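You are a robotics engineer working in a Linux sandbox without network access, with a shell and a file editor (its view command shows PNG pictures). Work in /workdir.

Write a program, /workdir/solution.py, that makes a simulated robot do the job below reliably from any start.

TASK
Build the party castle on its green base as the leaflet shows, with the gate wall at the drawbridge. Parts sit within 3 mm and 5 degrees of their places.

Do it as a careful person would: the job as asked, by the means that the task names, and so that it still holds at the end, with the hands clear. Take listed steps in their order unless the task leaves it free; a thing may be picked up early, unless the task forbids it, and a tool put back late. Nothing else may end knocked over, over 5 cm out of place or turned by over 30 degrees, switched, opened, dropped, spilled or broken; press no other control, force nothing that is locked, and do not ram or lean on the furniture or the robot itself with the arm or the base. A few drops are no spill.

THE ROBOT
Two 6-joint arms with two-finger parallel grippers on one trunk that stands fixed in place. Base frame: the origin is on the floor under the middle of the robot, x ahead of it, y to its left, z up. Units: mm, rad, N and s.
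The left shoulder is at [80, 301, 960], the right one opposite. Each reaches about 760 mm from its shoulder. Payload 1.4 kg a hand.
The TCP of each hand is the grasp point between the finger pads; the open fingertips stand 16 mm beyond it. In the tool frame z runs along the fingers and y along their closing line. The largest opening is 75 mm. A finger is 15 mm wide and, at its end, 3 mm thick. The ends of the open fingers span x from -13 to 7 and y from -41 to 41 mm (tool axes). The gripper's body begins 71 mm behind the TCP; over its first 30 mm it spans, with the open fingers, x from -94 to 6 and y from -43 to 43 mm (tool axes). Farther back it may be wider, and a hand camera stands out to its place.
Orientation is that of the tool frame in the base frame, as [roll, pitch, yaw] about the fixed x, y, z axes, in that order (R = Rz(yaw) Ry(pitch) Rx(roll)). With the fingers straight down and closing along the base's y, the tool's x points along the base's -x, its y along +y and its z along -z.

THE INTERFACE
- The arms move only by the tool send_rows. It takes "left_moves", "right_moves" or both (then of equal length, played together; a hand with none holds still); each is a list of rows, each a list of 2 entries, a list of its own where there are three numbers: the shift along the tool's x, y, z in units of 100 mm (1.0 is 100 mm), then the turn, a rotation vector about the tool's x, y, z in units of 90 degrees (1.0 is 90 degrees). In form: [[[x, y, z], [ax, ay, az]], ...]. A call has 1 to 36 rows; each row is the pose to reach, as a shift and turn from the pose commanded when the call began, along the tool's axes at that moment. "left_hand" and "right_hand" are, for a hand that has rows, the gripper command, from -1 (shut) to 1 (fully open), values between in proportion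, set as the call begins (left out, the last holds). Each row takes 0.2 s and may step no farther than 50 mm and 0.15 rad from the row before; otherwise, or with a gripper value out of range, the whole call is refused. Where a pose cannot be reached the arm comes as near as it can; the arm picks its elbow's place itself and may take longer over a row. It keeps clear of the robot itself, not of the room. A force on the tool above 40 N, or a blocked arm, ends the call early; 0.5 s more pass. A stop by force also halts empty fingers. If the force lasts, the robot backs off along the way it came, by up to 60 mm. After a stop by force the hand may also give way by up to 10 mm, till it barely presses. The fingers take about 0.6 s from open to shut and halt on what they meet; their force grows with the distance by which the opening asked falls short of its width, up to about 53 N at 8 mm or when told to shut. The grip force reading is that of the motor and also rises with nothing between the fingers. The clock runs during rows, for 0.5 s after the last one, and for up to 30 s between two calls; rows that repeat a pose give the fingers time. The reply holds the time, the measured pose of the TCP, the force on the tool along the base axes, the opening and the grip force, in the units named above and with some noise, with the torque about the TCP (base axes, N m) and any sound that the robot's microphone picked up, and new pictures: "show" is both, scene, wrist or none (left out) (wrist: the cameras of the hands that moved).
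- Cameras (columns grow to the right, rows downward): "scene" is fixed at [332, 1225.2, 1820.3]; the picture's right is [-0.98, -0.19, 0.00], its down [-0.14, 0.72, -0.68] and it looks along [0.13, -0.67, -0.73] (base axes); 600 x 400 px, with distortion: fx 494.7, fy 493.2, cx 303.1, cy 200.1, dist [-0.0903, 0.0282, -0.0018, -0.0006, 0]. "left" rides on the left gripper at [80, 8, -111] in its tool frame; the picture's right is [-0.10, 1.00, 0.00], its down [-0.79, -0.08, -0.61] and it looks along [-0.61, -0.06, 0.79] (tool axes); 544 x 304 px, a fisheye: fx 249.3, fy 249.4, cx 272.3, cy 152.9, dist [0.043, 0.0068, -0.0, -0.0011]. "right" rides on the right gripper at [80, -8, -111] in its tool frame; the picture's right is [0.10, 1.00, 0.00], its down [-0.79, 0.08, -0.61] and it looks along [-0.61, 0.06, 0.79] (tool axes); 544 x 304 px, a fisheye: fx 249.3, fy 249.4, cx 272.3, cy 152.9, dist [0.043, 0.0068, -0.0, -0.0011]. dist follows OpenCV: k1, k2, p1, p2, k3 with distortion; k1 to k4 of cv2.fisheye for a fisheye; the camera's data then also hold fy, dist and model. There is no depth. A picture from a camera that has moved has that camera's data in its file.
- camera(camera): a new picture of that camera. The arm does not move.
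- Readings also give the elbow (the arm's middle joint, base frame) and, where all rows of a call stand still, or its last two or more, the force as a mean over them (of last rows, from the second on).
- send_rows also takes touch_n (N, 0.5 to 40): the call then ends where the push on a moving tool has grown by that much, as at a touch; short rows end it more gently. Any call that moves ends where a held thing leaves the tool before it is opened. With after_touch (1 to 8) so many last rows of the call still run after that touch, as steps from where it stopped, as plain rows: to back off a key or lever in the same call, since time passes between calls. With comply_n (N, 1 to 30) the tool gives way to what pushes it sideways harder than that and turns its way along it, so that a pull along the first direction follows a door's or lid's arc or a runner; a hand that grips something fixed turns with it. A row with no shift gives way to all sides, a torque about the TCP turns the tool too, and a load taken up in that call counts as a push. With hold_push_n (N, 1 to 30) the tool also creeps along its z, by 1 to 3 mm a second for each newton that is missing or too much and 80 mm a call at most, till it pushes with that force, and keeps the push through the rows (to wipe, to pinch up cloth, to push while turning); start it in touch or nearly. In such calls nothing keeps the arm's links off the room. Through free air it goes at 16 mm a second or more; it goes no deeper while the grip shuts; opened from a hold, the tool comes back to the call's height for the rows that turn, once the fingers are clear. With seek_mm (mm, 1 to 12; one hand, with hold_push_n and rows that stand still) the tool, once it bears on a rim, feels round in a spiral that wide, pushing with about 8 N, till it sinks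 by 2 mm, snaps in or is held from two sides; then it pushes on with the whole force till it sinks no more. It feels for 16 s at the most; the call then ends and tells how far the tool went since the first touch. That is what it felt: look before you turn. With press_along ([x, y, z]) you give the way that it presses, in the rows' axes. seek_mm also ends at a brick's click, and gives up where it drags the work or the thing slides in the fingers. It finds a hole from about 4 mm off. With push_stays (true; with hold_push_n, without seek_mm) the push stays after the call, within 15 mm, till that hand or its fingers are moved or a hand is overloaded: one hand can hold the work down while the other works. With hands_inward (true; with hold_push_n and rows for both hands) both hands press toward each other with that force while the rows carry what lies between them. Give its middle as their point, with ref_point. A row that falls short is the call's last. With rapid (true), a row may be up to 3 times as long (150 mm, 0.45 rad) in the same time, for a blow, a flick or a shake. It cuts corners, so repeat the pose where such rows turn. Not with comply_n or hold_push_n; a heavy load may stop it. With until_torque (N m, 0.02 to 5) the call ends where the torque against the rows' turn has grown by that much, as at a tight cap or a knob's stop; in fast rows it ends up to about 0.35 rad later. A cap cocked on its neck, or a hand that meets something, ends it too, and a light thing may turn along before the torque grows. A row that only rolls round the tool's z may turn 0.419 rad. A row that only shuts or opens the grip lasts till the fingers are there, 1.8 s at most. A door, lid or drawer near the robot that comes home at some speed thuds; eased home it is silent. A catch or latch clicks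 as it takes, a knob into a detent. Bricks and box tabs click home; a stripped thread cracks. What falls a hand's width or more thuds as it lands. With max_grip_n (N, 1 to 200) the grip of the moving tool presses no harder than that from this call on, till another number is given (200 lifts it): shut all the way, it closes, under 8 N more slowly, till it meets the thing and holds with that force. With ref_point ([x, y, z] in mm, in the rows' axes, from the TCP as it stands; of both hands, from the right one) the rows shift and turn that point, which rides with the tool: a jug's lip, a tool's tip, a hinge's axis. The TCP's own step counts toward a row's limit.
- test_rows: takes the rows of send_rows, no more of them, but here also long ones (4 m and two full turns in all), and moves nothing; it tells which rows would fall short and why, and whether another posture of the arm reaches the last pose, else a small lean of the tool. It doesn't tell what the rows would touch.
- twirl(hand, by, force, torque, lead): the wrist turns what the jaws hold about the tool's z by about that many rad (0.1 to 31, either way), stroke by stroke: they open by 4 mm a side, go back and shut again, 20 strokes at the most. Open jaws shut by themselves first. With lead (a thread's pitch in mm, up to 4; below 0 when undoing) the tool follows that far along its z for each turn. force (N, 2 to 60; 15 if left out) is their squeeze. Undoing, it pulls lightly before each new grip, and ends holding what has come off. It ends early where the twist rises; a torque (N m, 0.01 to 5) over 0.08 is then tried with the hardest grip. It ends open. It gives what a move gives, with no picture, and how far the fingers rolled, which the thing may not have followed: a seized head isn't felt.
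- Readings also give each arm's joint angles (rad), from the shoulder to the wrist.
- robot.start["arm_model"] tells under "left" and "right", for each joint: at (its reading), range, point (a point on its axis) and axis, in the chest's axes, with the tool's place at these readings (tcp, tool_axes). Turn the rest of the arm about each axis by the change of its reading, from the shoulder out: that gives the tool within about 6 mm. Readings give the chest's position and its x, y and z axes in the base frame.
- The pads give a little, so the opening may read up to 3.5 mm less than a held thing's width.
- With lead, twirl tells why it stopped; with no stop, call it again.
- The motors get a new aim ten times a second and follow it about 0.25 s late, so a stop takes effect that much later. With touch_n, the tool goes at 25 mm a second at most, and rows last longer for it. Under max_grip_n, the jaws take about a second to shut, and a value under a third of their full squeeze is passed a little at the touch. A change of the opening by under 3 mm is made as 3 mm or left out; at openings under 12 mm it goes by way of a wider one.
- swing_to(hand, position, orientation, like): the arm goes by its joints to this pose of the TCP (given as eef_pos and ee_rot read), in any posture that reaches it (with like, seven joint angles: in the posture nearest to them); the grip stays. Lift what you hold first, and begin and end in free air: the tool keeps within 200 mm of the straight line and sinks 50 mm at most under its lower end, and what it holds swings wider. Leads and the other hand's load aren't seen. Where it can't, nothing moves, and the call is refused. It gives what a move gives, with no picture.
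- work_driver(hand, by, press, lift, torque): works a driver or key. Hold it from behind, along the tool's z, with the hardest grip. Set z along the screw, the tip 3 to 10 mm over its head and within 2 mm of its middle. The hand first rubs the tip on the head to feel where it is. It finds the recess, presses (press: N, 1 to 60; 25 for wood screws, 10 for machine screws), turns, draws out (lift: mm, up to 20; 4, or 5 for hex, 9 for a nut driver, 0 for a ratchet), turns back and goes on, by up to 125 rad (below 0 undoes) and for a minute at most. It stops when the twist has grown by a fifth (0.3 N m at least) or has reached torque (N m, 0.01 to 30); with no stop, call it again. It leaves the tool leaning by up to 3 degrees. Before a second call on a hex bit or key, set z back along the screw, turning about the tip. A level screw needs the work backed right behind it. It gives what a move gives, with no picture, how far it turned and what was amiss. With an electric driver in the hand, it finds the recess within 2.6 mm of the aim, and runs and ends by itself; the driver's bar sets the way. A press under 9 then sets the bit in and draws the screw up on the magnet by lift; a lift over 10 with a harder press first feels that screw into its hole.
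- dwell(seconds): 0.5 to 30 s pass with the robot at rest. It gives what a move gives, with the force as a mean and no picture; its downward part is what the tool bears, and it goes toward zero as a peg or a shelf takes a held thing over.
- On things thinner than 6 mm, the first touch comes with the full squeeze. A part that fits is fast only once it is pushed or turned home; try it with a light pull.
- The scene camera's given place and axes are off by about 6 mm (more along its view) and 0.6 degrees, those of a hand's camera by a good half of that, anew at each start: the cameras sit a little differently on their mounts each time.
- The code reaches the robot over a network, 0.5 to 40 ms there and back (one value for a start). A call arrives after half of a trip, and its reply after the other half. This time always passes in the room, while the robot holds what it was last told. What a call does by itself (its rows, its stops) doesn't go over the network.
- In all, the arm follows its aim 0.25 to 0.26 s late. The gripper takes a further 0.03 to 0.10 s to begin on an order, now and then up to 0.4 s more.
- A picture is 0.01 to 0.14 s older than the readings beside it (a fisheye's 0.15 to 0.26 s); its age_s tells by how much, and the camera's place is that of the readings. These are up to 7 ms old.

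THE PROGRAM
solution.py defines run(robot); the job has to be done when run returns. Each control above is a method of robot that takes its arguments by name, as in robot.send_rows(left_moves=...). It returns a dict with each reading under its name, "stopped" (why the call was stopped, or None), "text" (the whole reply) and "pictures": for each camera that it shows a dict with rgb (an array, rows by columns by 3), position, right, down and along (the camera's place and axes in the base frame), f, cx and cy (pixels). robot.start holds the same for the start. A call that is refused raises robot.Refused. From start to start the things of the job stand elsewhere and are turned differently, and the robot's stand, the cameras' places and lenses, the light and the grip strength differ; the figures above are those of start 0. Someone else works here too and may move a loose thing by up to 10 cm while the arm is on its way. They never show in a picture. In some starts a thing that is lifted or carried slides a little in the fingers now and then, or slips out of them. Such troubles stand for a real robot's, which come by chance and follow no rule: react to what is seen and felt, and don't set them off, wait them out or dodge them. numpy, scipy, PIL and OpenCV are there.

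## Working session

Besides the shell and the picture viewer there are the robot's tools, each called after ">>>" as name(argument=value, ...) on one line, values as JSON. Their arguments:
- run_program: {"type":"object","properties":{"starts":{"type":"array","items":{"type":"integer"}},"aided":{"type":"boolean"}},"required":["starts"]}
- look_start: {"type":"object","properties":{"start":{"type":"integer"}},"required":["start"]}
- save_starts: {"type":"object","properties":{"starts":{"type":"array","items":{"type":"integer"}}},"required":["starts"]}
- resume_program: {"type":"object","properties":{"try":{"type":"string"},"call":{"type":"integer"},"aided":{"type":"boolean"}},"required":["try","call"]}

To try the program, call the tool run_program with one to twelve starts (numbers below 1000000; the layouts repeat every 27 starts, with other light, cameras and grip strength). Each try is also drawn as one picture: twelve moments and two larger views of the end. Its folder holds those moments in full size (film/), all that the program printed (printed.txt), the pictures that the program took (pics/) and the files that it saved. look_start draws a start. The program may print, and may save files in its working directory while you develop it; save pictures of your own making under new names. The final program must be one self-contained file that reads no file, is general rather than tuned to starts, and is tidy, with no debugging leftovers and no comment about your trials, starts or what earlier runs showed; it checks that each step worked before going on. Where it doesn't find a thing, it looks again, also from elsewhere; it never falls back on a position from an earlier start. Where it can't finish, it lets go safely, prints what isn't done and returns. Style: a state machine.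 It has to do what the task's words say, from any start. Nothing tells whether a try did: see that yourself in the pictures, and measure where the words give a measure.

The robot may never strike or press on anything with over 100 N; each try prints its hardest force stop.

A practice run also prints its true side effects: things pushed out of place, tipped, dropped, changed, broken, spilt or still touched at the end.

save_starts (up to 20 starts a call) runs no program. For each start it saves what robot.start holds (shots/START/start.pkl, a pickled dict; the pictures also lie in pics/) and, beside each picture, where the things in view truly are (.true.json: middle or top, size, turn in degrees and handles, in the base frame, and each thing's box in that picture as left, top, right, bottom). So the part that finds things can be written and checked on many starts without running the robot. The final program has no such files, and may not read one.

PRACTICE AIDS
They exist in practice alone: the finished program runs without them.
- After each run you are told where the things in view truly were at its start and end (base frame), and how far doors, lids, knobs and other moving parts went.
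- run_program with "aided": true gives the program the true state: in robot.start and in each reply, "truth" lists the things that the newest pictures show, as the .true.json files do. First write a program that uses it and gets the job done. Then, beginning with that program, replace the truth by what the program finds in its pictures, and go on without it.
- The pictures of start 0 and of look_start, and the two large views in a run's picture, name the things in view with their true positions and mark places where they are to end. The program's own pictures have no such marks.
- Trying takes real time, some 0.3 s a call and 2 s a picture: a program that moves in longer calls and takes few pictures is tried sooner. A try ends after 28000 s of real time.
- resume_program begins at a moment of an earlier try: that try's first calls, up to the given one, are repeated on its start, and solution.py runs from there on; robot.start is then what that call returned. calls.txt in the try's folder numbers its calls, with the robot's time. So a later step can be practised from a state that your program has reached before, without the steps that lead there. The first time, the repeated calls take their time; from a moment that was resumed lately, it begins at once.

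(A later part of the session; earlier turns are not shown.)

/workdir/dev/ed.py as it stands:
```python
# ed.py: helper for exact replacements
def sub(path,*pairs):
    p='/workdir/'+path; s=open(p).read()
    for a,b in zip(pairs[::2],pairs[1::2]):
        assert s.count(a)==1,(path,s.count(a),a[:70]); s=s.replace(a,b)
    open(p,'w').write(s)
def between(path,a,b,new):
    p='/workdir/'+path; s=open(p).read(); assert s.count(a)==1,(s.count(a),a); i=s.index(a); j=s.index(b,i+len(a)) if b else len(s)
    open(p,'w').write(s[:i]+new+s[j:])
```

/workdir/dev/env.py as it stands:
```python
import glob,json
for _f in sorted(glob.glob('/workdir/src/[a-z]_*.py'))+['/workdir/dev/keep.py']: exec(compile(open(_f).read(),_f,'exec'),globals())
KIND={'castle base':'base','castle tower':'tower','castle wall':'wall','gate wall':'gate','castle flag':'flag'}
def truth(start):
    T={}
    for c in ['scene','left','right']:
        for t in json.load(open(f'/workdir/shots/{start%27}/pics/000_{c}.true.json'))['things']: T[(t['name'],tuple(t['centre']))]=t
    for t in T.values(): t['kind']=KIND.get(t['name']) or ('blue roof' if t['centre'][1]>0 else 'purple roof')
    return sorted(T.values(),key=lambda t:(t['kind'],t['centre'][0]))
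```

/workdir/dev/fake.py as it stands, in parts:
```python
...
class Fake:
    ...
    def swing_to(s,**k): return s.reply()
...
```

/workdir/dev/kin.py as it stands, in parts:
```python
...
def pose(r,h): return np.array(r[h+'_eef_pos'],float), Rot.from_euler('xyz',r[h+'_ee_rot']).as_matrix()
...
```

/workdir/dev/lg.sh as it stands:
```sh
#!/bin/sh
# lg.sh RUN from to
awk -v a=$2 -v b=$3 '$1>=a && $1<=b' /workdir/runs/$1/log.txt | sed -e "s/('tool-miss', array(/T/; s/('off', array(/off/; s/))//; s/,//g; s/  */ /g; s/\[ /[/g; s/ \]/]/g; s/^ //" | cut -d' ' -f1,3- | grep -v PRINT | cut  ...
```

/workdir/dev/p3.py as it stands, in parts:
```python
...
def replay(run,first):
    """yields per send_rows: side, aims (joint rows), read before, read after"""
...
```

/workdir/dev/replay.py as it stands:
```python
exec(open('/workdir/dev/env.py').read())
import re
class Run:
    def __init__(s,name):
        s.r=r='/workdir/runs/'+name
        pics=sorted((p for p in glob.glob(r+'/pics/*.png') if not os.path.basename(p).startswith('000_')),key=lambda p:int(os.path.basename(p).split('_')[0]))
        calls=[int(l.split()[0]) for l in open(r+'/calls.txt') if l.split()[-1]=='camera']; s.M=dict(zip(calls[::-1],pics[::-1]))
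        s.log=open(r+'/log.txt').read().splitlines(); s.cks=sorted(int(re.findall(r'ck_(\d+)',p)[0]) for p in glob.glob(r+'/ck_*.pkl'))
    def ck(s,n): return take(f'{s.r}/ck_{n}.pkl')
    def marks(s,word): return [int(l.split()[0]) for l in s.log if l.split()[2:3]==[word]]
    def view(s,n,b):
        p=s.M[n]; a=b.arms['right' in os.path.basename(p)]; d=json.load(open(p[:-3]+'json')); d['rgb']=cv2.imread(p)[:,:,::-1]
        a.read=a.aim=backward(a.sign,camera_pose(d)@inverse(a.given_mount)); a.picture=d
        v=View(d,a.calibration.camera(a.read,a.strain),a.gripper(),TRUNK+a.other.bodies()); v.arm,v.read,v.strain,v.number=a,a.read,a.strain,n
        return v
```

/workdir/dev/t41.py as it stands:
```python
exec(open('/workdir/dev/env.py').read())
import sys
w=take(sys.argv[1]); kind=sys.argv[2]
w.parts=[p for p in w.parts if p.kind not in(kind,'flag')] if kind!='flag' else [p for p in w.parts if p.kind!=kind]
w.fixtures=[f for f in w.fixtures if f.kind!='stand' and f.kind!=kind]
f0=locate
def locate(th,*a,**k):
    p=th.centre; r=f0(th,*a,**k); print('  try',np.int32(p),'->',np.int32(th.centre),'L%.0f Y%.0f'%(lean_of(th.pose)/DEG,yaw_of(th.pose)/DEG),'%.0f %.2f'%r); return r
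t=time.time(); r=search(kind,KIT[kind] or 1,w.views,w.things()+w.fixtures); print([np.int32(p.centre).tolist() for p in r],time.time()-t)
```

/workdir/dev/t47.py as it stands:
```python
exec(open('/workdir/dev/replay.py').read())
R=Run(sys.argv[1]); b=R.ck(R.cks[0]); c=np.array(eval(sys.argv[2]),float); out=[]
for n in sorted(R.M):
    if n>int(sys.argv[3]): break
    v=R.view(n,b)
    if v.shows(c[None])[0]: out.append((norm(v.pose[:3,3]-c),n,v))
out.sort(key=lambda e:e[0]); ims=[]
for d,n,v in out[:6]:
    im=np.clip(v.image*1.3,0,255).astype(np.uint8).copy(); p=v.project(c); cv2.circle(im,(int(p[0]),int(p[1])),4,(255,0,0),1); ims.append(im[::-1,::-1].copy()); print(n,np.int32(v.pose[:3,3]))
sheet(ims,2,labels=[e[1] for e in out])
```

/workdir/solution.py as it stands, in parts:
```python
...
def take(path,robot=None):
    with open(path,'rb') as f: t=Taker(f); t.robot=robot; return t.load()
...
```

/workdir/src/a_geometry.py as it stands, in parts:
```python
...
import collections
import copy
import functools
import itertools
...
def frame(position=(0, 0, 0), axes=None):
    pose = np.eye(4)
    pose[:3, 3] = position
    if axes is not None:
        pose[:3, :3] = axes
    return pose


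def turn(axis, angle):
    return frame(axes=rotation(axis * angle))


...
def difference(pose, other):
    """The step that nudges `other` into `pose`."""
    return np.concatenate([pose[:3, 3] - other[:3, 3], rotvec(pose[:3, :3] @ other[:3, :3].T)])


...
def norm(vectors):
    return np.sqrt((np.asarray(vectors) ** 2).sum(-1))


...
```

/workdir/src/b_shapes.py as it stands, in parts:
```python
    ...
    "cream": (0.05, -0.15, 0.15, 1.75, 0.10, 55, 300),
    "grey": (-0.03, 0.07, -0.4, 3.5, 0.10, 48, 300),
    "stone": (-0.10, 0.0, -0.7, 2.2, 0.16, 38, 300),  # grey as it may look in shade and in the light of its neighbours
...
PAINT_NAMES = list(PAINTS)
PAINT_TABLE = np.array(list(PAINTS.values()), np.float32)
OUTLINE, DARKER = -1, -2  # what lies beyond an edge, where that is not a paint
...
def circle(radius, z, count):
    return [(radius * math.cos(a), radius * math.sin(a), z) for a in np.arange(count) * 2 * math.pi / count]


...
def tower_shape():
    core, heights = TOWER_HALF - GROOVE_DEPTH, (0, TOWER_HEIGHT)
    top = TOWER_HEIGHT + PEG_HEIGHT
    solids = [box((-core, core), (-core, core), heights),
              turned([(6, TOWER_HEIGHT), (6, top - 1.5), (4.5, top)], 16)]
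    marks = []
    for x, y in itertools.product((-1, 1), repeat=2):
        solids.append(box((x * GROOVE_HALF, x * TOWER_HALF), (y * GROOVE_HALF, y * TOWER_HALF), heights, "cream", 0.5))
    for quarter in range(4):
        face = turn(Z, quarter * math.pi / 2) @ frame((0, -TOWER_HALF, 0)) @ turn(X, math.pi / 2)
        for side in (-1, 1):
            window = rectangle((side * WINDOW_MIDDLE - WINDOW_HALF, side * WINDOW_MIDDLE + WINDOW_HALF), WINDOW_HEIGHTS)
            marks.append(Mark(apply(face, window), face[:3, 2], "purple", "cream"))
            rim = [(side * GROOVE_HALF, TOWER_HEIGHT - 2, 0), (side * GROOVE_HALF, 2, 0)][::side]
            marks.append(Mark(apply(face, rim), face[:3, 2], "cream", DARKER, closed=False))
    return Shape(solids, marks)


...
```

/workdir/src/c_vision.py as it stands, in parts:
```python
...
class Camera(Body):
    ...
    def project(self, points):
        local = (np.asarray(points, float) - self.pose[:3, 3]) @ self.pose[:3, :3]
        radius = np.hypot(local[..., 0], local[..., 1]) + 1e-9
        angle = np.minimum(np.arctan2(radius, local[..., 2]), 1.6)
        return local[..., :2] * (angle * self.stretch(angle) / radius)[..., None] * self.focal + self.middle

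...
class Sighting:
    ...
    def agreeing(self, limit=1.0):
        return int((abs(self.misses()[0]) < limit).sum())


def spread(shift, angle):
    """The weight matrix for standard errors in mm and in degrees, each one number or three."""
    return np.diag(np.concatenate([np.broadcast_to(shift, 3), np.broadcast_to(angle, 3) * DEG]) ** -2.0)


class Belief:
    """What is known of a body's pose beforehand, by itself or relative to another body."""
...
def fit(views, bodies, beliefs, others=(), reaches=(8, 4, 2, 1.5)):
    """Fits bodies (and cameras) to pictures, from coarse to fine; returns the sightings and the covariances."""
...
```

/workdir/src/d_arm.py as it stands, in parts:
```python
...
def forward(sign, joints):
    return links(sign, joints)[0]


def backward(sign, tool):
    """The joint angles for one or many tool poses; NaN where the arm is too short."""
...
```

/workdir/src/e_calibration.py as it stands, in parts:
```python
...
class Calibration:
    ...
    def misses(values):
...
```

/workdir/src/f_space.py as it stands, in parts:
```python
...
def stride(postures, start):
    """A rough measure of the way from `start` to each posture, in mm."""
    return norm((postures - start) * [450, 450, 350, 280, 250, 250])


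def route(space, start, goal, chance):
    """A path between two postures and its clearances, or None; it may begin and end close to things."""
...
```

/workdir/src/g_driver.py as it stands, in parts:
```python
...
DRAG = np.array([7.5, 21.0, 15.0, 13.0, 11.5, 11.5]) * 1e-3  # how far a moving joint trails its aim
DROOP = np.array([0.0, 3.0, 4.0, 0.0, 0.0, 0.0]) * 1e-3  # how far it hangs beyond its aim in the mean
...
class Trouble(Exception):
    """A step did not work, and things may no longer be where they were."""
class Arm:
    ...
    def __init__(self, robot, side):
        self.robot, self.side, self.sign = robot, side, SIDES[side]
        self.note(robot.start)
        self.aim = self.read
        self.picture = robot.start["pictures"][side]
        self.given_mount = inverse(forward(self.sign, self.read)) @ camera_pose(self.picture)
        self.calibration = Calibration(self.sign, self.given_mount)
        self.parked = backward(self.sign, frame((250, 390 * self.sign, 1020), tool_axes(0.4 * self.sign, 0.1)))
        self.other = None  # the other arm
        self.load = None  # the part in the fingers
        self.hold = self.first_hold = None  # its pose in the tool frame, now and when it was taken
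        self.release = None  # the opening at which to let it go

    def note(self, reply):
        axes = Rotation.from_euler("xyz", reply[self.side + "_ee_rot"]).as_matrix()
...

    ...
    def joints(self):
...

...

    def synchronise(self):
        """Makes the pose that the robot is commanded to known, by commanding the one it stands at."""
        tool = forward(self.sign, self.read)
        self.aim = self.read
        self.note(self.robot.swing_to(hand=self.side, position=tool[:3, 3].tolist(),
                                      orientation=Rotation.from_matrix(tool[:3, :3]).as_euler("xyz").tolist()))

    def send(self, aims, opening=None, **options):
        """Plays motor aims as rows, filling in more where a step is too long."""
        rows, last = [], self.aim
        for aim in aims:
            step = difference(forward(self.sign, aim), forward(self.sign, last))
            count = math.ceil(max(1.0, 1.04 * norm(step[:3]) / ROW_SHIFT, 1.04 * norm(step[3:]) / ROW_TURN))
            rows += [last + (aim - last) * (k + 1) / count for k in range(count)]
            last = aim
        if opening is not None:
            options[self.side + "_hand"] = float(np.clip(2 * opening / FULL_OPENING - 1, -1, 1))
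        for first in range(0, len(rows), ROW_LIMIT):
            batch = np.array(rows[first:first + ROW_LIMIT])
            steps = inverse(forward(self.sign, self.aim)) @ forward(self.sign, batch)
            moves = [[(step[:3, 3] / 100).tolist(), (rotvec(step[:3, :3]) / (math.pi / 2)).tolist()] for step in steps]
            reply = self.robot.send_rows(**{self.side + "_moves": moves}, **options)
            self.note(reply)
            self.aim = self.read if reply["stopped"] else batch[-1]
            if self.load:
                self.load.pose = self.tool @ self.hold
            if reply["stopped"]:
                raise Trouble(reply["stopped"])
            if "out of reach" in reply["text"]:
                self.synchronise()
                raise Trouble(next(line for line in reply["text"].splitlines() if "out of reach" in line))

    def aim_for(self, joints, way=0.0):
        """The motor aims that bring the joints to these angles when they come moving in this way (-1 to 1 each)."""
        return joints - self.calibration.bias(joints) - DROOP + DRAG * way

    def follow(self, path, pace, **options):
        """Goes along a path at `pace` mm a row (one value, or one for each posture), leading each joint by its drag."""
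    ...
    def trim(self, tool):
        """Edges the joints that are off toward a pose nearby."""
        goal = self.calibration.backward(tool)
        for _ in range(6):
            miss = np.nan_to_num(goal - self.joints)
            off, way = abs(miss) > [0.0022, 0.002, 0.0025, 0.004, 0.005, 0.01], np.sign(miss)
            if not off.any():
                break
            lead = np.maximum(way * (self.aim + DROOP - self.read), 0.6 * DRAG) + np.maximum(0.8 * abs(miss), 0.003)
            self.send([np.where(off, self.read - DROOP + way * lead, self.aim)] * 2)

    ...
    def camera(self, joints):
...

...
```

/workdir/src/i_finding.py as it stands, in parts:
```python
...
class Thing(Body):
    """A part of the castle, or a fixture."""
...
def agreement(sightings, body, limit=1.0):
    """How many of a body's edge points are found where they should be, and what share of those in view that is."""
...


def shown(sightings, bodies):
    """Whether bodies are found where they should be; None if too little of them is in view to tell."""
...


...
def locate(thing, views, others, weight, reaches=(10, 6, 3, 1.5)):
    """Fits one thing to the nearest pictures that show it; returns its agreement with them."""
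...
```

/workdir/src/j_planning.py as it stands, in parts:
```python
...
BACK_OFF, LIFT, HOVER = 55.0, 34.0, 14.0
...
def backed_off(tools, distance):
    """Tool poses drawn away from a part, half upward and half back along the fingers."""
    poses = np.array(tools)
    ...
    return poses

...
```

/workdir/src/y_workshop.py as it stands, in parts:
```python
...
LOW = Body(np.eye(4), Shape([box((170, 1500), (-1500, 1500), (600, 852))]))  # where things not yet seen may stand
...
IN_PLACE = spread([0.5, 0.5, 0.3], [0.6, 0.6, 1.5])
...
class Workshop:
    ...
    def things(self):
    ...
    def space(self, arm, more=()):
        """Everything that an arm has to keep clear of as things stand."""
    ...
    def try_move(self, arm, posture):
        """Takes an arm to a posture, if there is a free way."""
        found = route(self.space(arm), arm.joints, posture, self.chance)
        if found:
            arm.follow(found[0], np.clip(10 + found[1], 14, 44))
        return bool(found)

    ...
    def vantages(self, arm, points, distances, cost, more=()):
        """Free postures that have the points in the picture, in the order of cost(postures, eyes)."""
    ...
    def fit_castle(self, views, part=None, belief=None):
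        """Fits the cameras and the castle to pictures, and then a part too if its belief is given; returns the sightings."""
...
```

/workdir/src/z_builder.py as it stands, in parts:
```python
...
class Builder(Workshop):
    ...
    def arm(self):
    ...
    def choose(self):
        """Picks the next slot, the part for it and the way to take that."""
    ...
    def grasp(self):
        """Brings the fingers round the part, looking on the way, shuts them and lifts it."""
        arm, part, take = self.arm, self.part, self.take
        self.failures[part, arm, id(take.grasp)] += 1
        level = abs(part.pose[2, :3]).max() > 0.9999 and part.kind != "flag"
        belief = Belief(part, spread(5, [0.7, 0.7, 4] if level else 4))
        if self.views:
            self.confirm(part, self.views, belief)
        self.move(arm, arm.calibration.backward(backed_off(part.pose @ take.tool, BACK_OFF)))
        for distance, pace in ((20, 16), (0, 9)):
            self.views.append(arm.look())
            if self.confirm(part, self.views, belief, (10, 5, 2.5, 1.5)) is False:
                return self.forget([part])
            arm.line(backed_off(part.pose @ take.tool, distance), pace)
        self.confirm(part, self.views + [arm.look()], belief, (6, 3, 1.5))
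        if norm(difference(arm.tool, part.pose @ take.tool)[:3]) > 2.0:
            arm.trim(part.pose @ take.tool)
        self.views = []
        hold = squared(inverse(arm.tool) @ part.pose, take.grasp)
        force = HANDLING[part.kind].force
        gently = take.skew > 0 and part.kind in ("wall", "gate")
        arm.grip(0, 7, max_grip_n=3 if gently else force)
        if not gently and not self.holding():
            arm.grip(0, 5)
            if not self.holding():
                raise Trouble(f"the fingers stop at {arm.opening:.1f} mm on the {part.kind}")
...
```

View /workdir/viz/a.png

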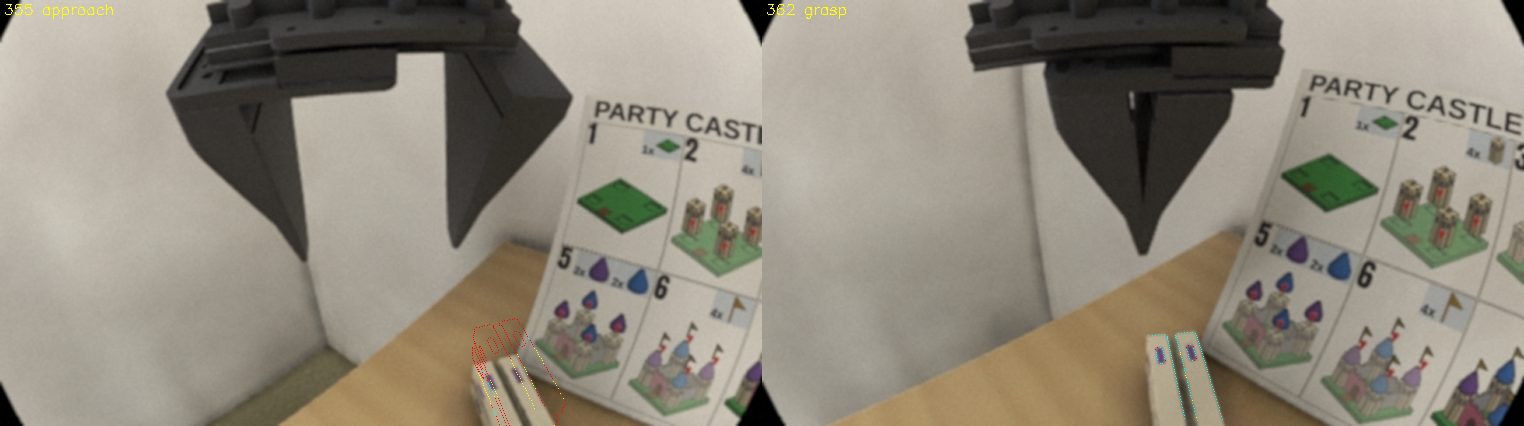

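```bash
cd /workdir && sed -i "s#glob.glob('/workdir/src/\[a-z\]_\*.py')#glob.glob(__import__('os').environ.get('SRC','/workdir/src')+'/[a-z]_*.py')#" dev/env.py && cat > dev/t50.py <<'EOF'
exec(open('/workdir/dev/replay.py').read())
R=Run(sys.argv[1]); b=R.ck(int(sys.argv[2])); b.choose(); a=b.arm; k=b.take; part=b.part
print('aim',a.aim.round(3),'read',a.read.round(3),'offsets',a.calibration.offsets.round(3))
part.pose=k.pose; a.other.read=a.other.aim=a.other.parked
near=a.calibration.backward(backed_off(part.pose@k.tool,BACK_OFF))
for p in itertools.islice(b.vantages(a,np.add(circle(65,0,8),part.centre),(210,330),lambda postures,eyes:stride(postures,near)-eyes[:,2],[LOW]),2): print('vantage',p.round(3),'aim',a.aim_for(p).round(3),a.camera(p).project(part.centre).round())
print('goal',a.calibration.backward(k.pose@k.tool).round(3),'near',near.round(3))
for n in map(int,sys.argv[3:]):
    v=R.view(n,b); print(n,'read',a.read.round(3),'true',a.joints.round(3),v.project(part.centre).round())
EOF
ls runs/031_start101/ck_*| tr '\n' ' '; SRC=old/src_031 python3 dev/t50.py 031_start101 352 355; SRC=old/src_031 python3 dev/t50.py 031_start101 360 362 365 367 369; dev/lg.sh 031_start101 345 355; SRC=old/src_031 python3 dev/t50.py 031_start81 688 693 695 697
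```

```text
runs/031_start101/ck_105.pkl runs/031_start101/ck_124.pkl runs/031_start101/ck_165.pkl runs/031_start101/ck_186.pkl runs/031_start101/ck_239.pkl runs/031_start101/ck_245.pkl runs/031_start101/ck_249.pkl runs/031_start101/ck_253.pkl runs/031_start101/ck_257.pkl runs/031_start101/ck_261.pkl runs/031_start101/ck_280.pkl runs/031_start101/ck_351.pkl runs/031_start101/ck_355.pkl runs/031_start101/ck_360.pkl runs/031_start101/ck_372.pkl runs/031_start101/ck_99.pkl aim [-0.72  0.85  0.96  0.91  1.23  1.85] read [-0.73  0.86  0.86  0.99  1.25  1.85] offsets [ 0.    0.   -0.   -0.1   0.02  0.02]
vantage [-0.44  0.85  0.92  0.92  1.73  0.4 ] aim [-0.44  0.83  0.92  1.02  1.7   0.39] [255.  53.]
vantage [-0.58  1.05  0.54  1.29  1.51  0.49] aim [-0.58  1.03  0.54  1.39  1.49  0.48] [231.  87.]
goal [-0.48  1.35  0.6   0.64  1.61  0.46] near [-0.48  1.17  0.77  0.67  1.61  0.46]
362 read [-0.45  0.87  0.83  1.09  1.71  0.4 ] true [-0.44  0.88  0.82  0.98  1.73  0.41] [252.  45.]
365 read [-0.49  1.16  0.74  0.78  1.6   0.46] true [-0.48  1.18  0.74  0.68  1.62  0.47] [274.  85.]
367 read [-0.48  1.22  0.76  0.7   1.58  0.46] true [-0.48  1.24  0.76  0.6   1.6   0.47] [276. 127.]
369 read [-0.48  1.28  0.72  0.69  1.58  0.45] true [-0.48  1.3   0.71  0.58  1.61  0.47] [277. 147.]
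347 castle base 62:94/54:83 [0.1 -0. -0.] part 102:166/119:184 cam 3.3 3.4 off [-0.1 0.5 1.3 1.2 2. 89.6] true [-8 -2 0] L2 Y1
348 grip 62.0 -> 61.7 F [-1.4 -1. 3.1]
349 CHECK_PLACE
351 castle base 27:40/57:85 [-0.1 -0.4 -0.1] part 126:138/202:273 cam 3.4 3.4 off [-0.3 0.6 0.2 0. -0.1 0.4] true [-8 -2 0] L0 Y1
351 CHOOSE
351 -> front left tower [590 563 752] left pinch [0. 0. 56.] tilt 30 in part 120 skew 10 open 75.0 rest (array([377 372 761] dtype=int32) 90) cpu 2
351 APPROACH
355 confirm tower False [0. 0. 0. 0. 0. 0.] 12:330 true [-11 -2 0] L90 Y-15
355 GONE [('tower' [590 563 752] 'true [-11 -2 0] L90 Y-15')]
355 CHOOSE
355 TAKE_STOCK
aim [ 0.54  0.84  0.8   0.87  1.02 -1.26] read [ 0.54  0.8   0.84  0.85  1.03 -1.26] offsets [-0.01  0.    0.01  0.04 -0.04  0.01]
vantage [0.07 0.96 0.74 0.99 1.8  0.82] aim [0.08 0.94 0.73 0.94 1.84 0.82] [222.  59.]
vantage [0.04 1.   0.63 1.27 1.79 0.14] aim [0.06 0.98 0.62 1.22 1.83 0.14] [270.  99.]
goal [0.04 1.27 0.89 0.44 2.14 0.71] near [0.07 1.11 0.99 0.52 2.16 0.74]
693 read [0.08 1.09 0.98 0.47 2.18 0.73] true [0.07 1.11 0.99 0.52 2.14 0.74] [268.  94.]
695 read [0.06 1.21 0.88 0.44 2.17 0.68] true [0.04 1.23 0.89 0.49 2.13 0.69] [266. 131.]
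697 read [0.05 1.29 0.79 0.46 2.17 0.69] true [0.04 1.3  0.79 0.51 2.13 0.69] [260. 151.]Traceback (most recent call last):
  File "/workdir/dev/t50.py", line 2, in <module>
    R=Run(sys.argv[1]); b=R.ck(int(sys.argv[2])); b.choose(); a=b.arm; k=b.take; part=b.part
                          ~~~~^^^^^^^^^^^^^^^^^^
  File "<string>", line 9, in ck
  File "/workdir/dev/keep.py", line 50, in take
    with open(path,'rb') as f: t=Taker(f); t.robot=robot; return t.load()
         ~~~~^^^^^^^^^^^
FileNotFoundError: [Errno 2] No such file or directory: '/workdir/runs/031_start101/ck_352.pkl'
```

```bash
cd /workdir && cat > /tmp/e.py <<'EOF'
exec(open('dev/ed.py').read())
between('src/g_driver.py','    def synchronise(self):','    def send(self','''    def synchronise(self):
        """Makes the pose that the robot is commanded to known, by commanding the one it stands at."""
        tool = forward(self.sign, self.read)
        with contextlib.suppress(self.robot.Refused):
            reply = self.robot.swing_to(hand=self.side, position=tool[:3, 3].tolist(),
                                        orientation=Rotation.from_matrix(tool[:3, :3]).as_euler("xyz").tolist())
            self.aim, self.adrift = self.read, bool(reply["stopped"])
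            self.note(reply)

''')
between('src/g_driver.py','''            self.aim = self.read if reply["stopped"] else batch[-1]''','    def aim_for(','''            fault = reply["stopped"] or next((line for line in reply["text"].splitlines() if "out of reach" in line), None)
            self.aim = self.read if fault else batch[-1]
            if self.load:
                self.load.pose = self.tool @ self.hold
            if fault:
                self.adrift = True
                raise Trouble(fault)

''')
sub('src/g_driver.py','''        self.aim = self.read
        self.picture''','''        self.aim = self.read
        self.adrift = True  # whether the robot may be commanded to another pose than that of the aim
        self.picture''')
sub('src/g_driver.py','''            lead = np.maximum(way * (self.aim + DROOP - self.read), 0.6 * DRAG) + np.maximum(0.8 * abs(miss), 0.003)
            self.send([np.where(off, self.read - DROOP + way * lead, self.aim)] * 2)''','''            lead = np.maximum(way * (self.aim + DROOP - self.read), 0.6 * DRAG) + np.clip(0.8 * abs(miss), 0.003, 0.015)
            aim = np.where(off, self.read - DROOP + way * np.minimum(lead, 2.5 * DRAG), self.aim)
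            self.send([(self.aim + aim) / 2, aim, aim])''')
sub('src/y_workshop.py','''        found = route(self.space(arm), arm.joints, posture, self.chance)
        if found:
            arm.follow(found[0], np.clip(10 + found[1], 14, 44))
        return bool(found)''','''        if arm.adrift:
            arm.synchronise()
        found = route(self.space(arm), arm.joints, posture, self.chance)
        if found:
            arm.follow(found[0], np.clip(10 + found[1], 14, 44))
            arm.adrift |= (abs(arm.aim - arm.read) > 3 * DRAG).any()
        return bool(found)''')
sub('src/z_builder.py','''        belief = Belief(part, spread(5, [0.7, 0.7, 4] if level else 4))
''','''        belief = Belief(part, spread(5, [0.7 if level else 4] * 2 + [0.1 if "roof" in part.kind else 4]))
''')
sub('src/z_builder.py','''        if norm(difference(arm.tool, part.pose @ take.tool)[:3]) > 2.0:
            arm.trim(part.pose @ take.tool)
''','''        if norm(difference(arm.tool, part.pose @ take.tool)[:3]) > 2.0:
            arm.trim(part.pose @ take.tool)
''')
sub('src/a_geometry.py','import copy\n','import contextlib\nimport copy\n')
EOF
python3 /tmp/e.py; head -22 src/a_geometry.py; python3 dev/ov.py 031_start89 533 907 -s 2 -n 1 ; dev/lg.sh 031_start89 530 534; dev/lg.sh 031_start89 905 908
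```

```text
"""Builds the party castle with two arms and their hand cameras.

Poses are 4 x 4 matrices in the base frame (mm, rad).
"""
import collections
import contextlib
import copy
import functools
import itertools
import math

import cv2
import numpy as np
from scipy.spatial import ConvexHull
from scipy.spatial.transform import Rotation

# ---------------------------------------------------------------- geometry

DEG = math.pi / 180
X, Y, Z = np.eye(3)


531 LINE_UP
533 ABSENT back left tower 0:0/20:207 [0. -0. -0. 0.1 0. -0.7] true [13 -5 0] L0 Y0
533 castle base 19:30/68:104 [0.6 0.4 0.2] part 38:81/59:71 cam 1.0 2.2 true [13 -4 0] L1
534 shake_to F [-4.2 4.7 -0.9]
905 LINE_UP
907 ABSENT back left tower 0:0/35:169 [0. 0. 0. -0.1 -0.2 1.1] true [14 -5 0] L0 Y-2
907 castle base 3:3/106:134 [-0.8 0.3 0.1] part 44:47/77:93 cam 2.0 1.5 true [12 -3 -1] L3 Y1
908 shake_to F [-4.8 5.1 -3.]
```

View /workdir/viz/a.png

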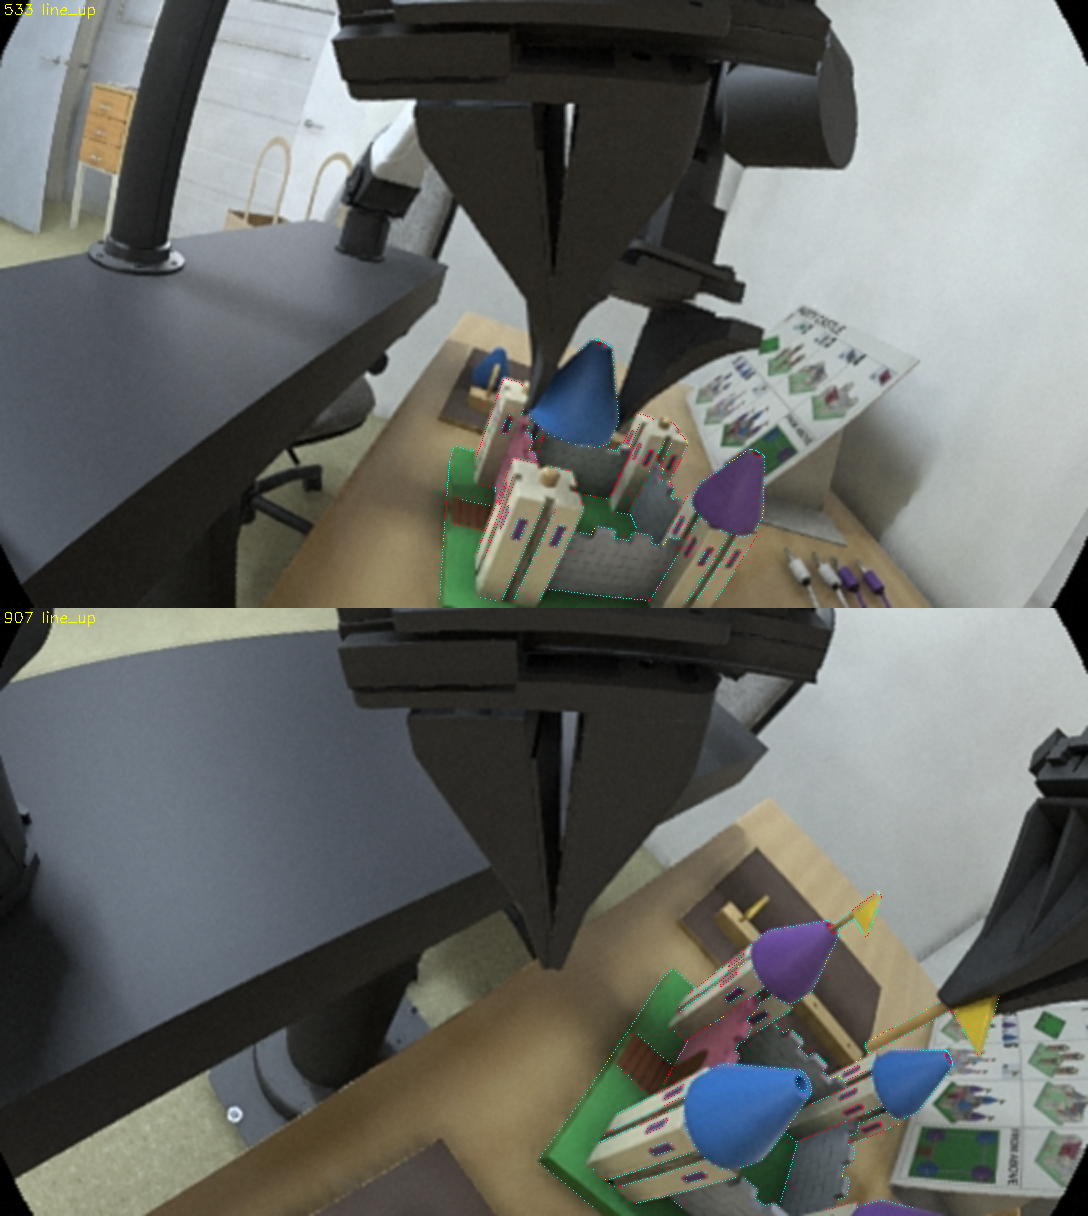

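```bash
cd /workdir && cat dev/t36.py dev/t37.py
```

```text
exec(open('/workdir/dev/replay.py').read())
# colours on the faces of placed parts, in check_place and inspect pictures
S=[]; SC=[]
for name in sys.argv[1:]:
    R=Run(name)
    for n in R.marks('CHECK_PLACE')+R.marks('INSPECT'):
        nxt=[c for c in R.cks if c>n][:1]
        if not nxt: continue
        b=R.ck(nxt[0]); 
        if n in R.marks('INSPECT') and n in R.cks: b=R.ck(n)
        if len(b.placed)<5: continue
        V=[R.view(c,b) for c in sorted(R.M) if n<c<=nxt[0]]
        for v in V: v.screens=TRUNK+(v.arm.other.bodies() if len(V)==2 else [])
        b.fit_castle(V); b.fit_castle(V)
        SC.append((name,n,V,b.base,list(b.placed.items()),b.things()+b.fixtures))
        for v in V:
            g=v.image[-22:-4,215:330].mean()
            for s,p in b.placed.items():
                if p.kind!='wall': continue
                P=np.array([(x,y,z) for x in range(-40,41,8) for z in range(6,50,8) for y in(-3.5,3.5)],float); e=apply(inverse(p.pose),v.pose[:3,3])
                P=P[(P[:,1]*e[1]>0)&(abs(unit(e-P)[:,1])>.25)]; P=apply(p.pose,P)
                if len(P): P=P[v.unhidden(P,[q for q in b.things() if q is not p],3)]
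                if len(P):
                    c=v.colours(v.project(P)[None])[0]; l=np.log(np.maximum(c,0)+4); S+=[(int(name[-2:]),a,bb,m,g) for a,bb,m in zip(l[:,0]-l[:,1],l[:,2]-l[:,1],c.mean(1))]
S=np.array(S); np.save('viz/wallcol.npy',S); keep(SC,'viz/scenes029.pkl')
for k in np.unique(S[:,0]):
    s=S[S[:,0]==k]; print(k,len(s),*[n+str(np.percentile(x,[2,10,50,90,98]).round(2)) for n,x in zip(('a','b','L','L/g'),(s[:,1],s[:,2],s[:,3],s[:,3]/s[:,4]))])
exec(open('/workdir/dev/replay.py').read())
SC=take('viz/scenes029.pkl')
def test(kinds,label,off=None):
    out={}
    for name,n,V,base,placed,oth in SC:
        for s,p in placed:
            if p.kind in kinds:
                q=Thing(p.kind,p.pose if off is None else p.pose@off); o=[x for x in oth if x is not p]
                S=fit(V,[q],[Belief(q,IN_PLACE)],o,(4,2))[0]; t=sum(len(x.points) for x in S)
                if t>45: out.setdefault(p.kind,[]).append((agreement(S,q)[1],shown(S,[q]) is False,shown(S,[q]) is True))
    for k,v in out.items(): v=np.array(v); print(label,k,len(v),np.percentile(v[:,0],[0,2,10,50,90,98]).round(2),'absent',int(v[:,1].sum()),'shown',int(v[:,2].sum()))
test(['tower','gate','blue roof','purple roof','flag'],'now')
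i=PAINT_NAMES.index('grey')
for row in [PAINT_TABLE[i].copy(),(-0.1,0,-0.7,2.2,0.15,45,300),(-0.1,0,-0.7,2.2,0.17,35,300),(-0.1,0,-0.5,2.2,0.14,35,300),(-0.1,-0.02,-0.7,2.4,0.17,28,300)]:
    PAINT_TABLE[i]=row; print(np.round(row,2)); test(['wall'],' right'); test(['wall'],' wrong',frame((0,9,14)))
```

```bash
cd /workdir && python3 dev/t36.py 031_start81 031_start89 029_start29 029_start30 029_start34 029_start39 >/dev/null; cat > dev/t51.py <<'EOF'
exec(open('/workdir/dev/replay.py').read())
SC=take('viz/scenes029.pkl')[::2]
def test(label,off=None):
    out=[];err=[]
    for name,n,V,base,placed,oth in SC:
        for s,p in placed:
            if p.kind=='tower':
              for v in V[:2]:
                q=Thing(p.kind,p.pose if off is None else p.pose@off); o=[x for x in oth if x is not p]
                S=fit([v],[q],[Belief(q,IN_PLACE)],o,(4,2))[0]; t=sum(len(x.points) for x in S)
                if t>45: out.append((agreement(S,q)[1],shown(S,[q]) is False,shown(S,[q]) is True,np.median(abs(S[0].misses()[0])) if S[0].found.any() else 1))
    v=np.array(out); print(label,len(v),np.percentile(v[:,0],[0,2,10,50,90,98]).round(2),'absent',int(v[:,1].sum()),'shown',int(v[:,2].sum()),'med miss %.3f'%np.median(v[:,3]),flush=True)
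i=PAINT_NAMES.index('cream'); j=PAINT_NAMES.index('purple'); P0=PAINT_TABLE.copy()
for row,pur in eval(sys.argv[1]):
    PAINT_TABLE[i]=row or P0[i]; PAINT_TABLE[j]=pur or P0[j]; print(row,pur); test(' right'); test(' wrong',frame((9,9,14))@turn(Z,.5))
EOF
python3 dev/t51.py "[(0,0),((0.05,-0.15,0.0,2.4,0.12,45,300),0),((0.05,-0.15,-0.2,2.8,0.15,40,300),0)]" & python3 dev/t51.py "[(0,(0.42,0.76,0.12,2.0,0.25,10,300)),((0.05,-0.15,0.0,2.4,0.12,45,300),(0.42,0.76,0.12,2.0,0.25,10,300))]" > /tmp/o2; wait; cat /tmp/o2
```

```text
0 0
 right 161 [0.36 0.43 0.51 0.8  0.96 0.99] absent 0 shown 158 med miss 0.161
 wrong 166 [0.   0.01 0.04 0.14 0.32 0.47] absent 110 shown 5 med miss 0.669
(0.05, -0.15, 0.0, 2.4, 0.12, 45, 300) 0
 right 161 [0.4  0.49 0.55 0.83 0.97 1.  ] absent 0 shown 160 med miss 0.158
 wrong 166 [0.01 0.02 0.05 0.17 0.37 0.43] absent 96 shown 6 med miss 0.648
(0.05, -0.15, -0.2, 2.8, 0.15, 40, 300) 0
 right 161 [0.41 0.51 0.6  0.85 0.98 1.  ] absent 0 shown 160 med miss 0.156
 wrong 166 [0.   0.03 0.06 0.18 0.38 0.46] absent 97 shown 8 med miss 0.626
0 (0.42, 0.76, 0.12, 2.0, 0.25, 10, 300)
 right 161 [0.41 0.49 0.64 0.85 0.98 1.  ] absent 0 shown 160 med miss 0.158
 wrong 166 [0.   0.01 0.04 0.15 0.32 0.47] absent 107 shown 5 med miss 0.670
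(0.05, -0.15, 0.0, 2.4, 0.12, 45, 300) (0.42, 0.76, 0.12, 2.0, 0.25, 10, 300)
 right 161 [0.55 0.6  0.72 0.9  0.99 1.  ] absent 0 shown 161 med miss 0.159
 wrong 166 [0.01 0.02 0.05 0.17 0.37 0.45] absent 93 shown 6 med miss 0.656Traceback (most recent call last):
  File "/workdir/dev/t36.py", line 14, in <module>
    b.fit_castle(V); b.fit_castle(V)
    ~~~~~~~~~~~~^^^
  File "/workdir/src/y_workshop.py", line 306, in fit_castle
    built, beliefs = [self.base, *self.placed.values()], self.castle_beliefs(views)
                                                         ~~~~~~~~~~~~~~~~~~~^^^^^^^
  File "/workdir/src/y_workshop.py", line 302, in castle_beliefs
    + [Belief(part, IN_PLACE, part.stance, base) for part in self.placed.values()])
                              ^^^^^^^^^^^
AttributeError: 'Thing' object has no attribute 'stance'. Did you mean: 'distance'?
```

```bash
cd /workdir && cat > dev/t52.py <<'EOF'
exec(open('/workdir/dev/replay.py').read())
i=PAINT_NAMES.index('cream'); j=PAINT_NAMES.index('purple'); P0=PAINT_TABLE.copy()
W=[take(f) for f in glob.glob('runs/033_*/views_*.pkl')+['runs/031_start87/views_98.pkl','runs/031_start95/views_99.pkl']]
R=Run('031_start89'); S=[]
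for ck,n in((519,533),(893,907)):
    b=R.ck(max(c for c in R.cks if c<n)); v=R.view(n,b); S.append((b,v))
for row,pur in [(0,0),((0.05,-0.15,0.0,2.4,0.12,45,300),(0.42,0.76,0.12,2.0,0.25,10,300)),((0.05,-0.15,0.0,2.8,0.14,45,300),(0.42,0.76,0.05,2.0,0.27,10,300))]:
    PAINT_TABLE[i]=row or P0[i]; PAINT_TABLE[j]=pur or P0[j]; out=[]
    for w in W:
        for p in w.parts:
            if p.kind=='tower': q=Thing('tower',p.pose); out.append(locate(q,w.views,[x for x in w.things()+w.fixtures if x is not p],spread(8,10))[1])
    print(np.percentile(out,[0,10,50,90]).round(2),end=' ')
    for b,v in S:
        s=b.fit_castle([v]); print([f'{x.agreeing()}:{len(x.points)}' for x in s if x.body.kind=='tower'],end=' ')
    print()
EOF
python3 dev/t52.py
```

```text
[0.58 0.68 0.79 0.89] ['17:111', '135:281', '96:200', '20:207'] ['88:205', '188:275', '0:10', '33:174'] 
[0.65 0.73 0.86 0.95] ['27:110', '152:268', '155:199', '59:207'] ['119:206', '235:272', '3:10', '104:174'] 
[0.69 0.76 0.9  0.96] ['28:110', '146:243', '157:199', '72:208'] ['127:207', '236:272', '2:10', '106:174'] 
```

```bash
cd /workdir && cat > /tmp/e.py <<'EOF'
exec(open('dev/ed.py').read())
sub('src/b_shapes.py','''    "grey": (-0.03''','''    "ivory": (0.05, -0.15, 0.0, 2.6, 0.13, 45, 300),  # cream as it may look near the wooden table
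    "violet": (0.42, 0.76, 0.08, 2.0, 0.26, 10, 300),  # purple as a small patch of it may look
    "grey": (-0.03''')
sub('src/b_shapes.py','heights, "cream", 0.5))','heights, "ivory", 0.5))')
sub('src/b_shapes.py','face[:3, 2], "purple", "cream"))','face[:3, 2], "violet", "ivory"))')
sub('src/b_shapes.py','face[:3, 2], "cream", DARKER','face[:3, 2], "ivory", DARKER')
EOF
python3 /tmp/e.py; python3 dev/t41.py runs/033_start134/views_99.pkl leaflet | head -20; python3 dev/t47.py 033_start134 "(660,260,790)" 100
```

```text
  try [772 409 858] -> [752 426 858] L0 Y-23 104 0.13
  try [760 449 858] -> [772 442 858] L0 Y-34 46 0.06
  try [740 439 858] -> [700 451 859] L0 Y-6 213 0.30
  try [790 398 858] -> [786 406 858] L0 Y-36 95 0.12
  try [735 430 858] -> [700 451 859] L0 Y-6 220 0.31
  try [754 424 858] -> [729 439 858] L0 Y-15 111 0.17
  try [724 444 858] -> [691 454 859] L0 Y-3 300 0.42
  try [773 423 858] -> [782 410 858] L0 Y-34 81 0.11
  try [773 398 858] -> [769 394 858] L0 Y-42 59 0.08
  try [726 456 858] -> [714 460 859] L0 Y-12 104 0.14
  try [765 402 858] -> [749 425 858] L0 Y-22 90 0.14
  try [738 470 858] -> [741 477 859] L0 Y-20 72 0.10
  try [736 415 858] -> [742 425 858] L0 Y-20 95 0.14
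[] 1.2915253639221191
26 [ 392  236 1076]
43 [ 334  150 1068]
32 [238 239 997]
20 [198 364 932]
68 [ 256  300 1088]
51 [ 371  -10 1106]
```

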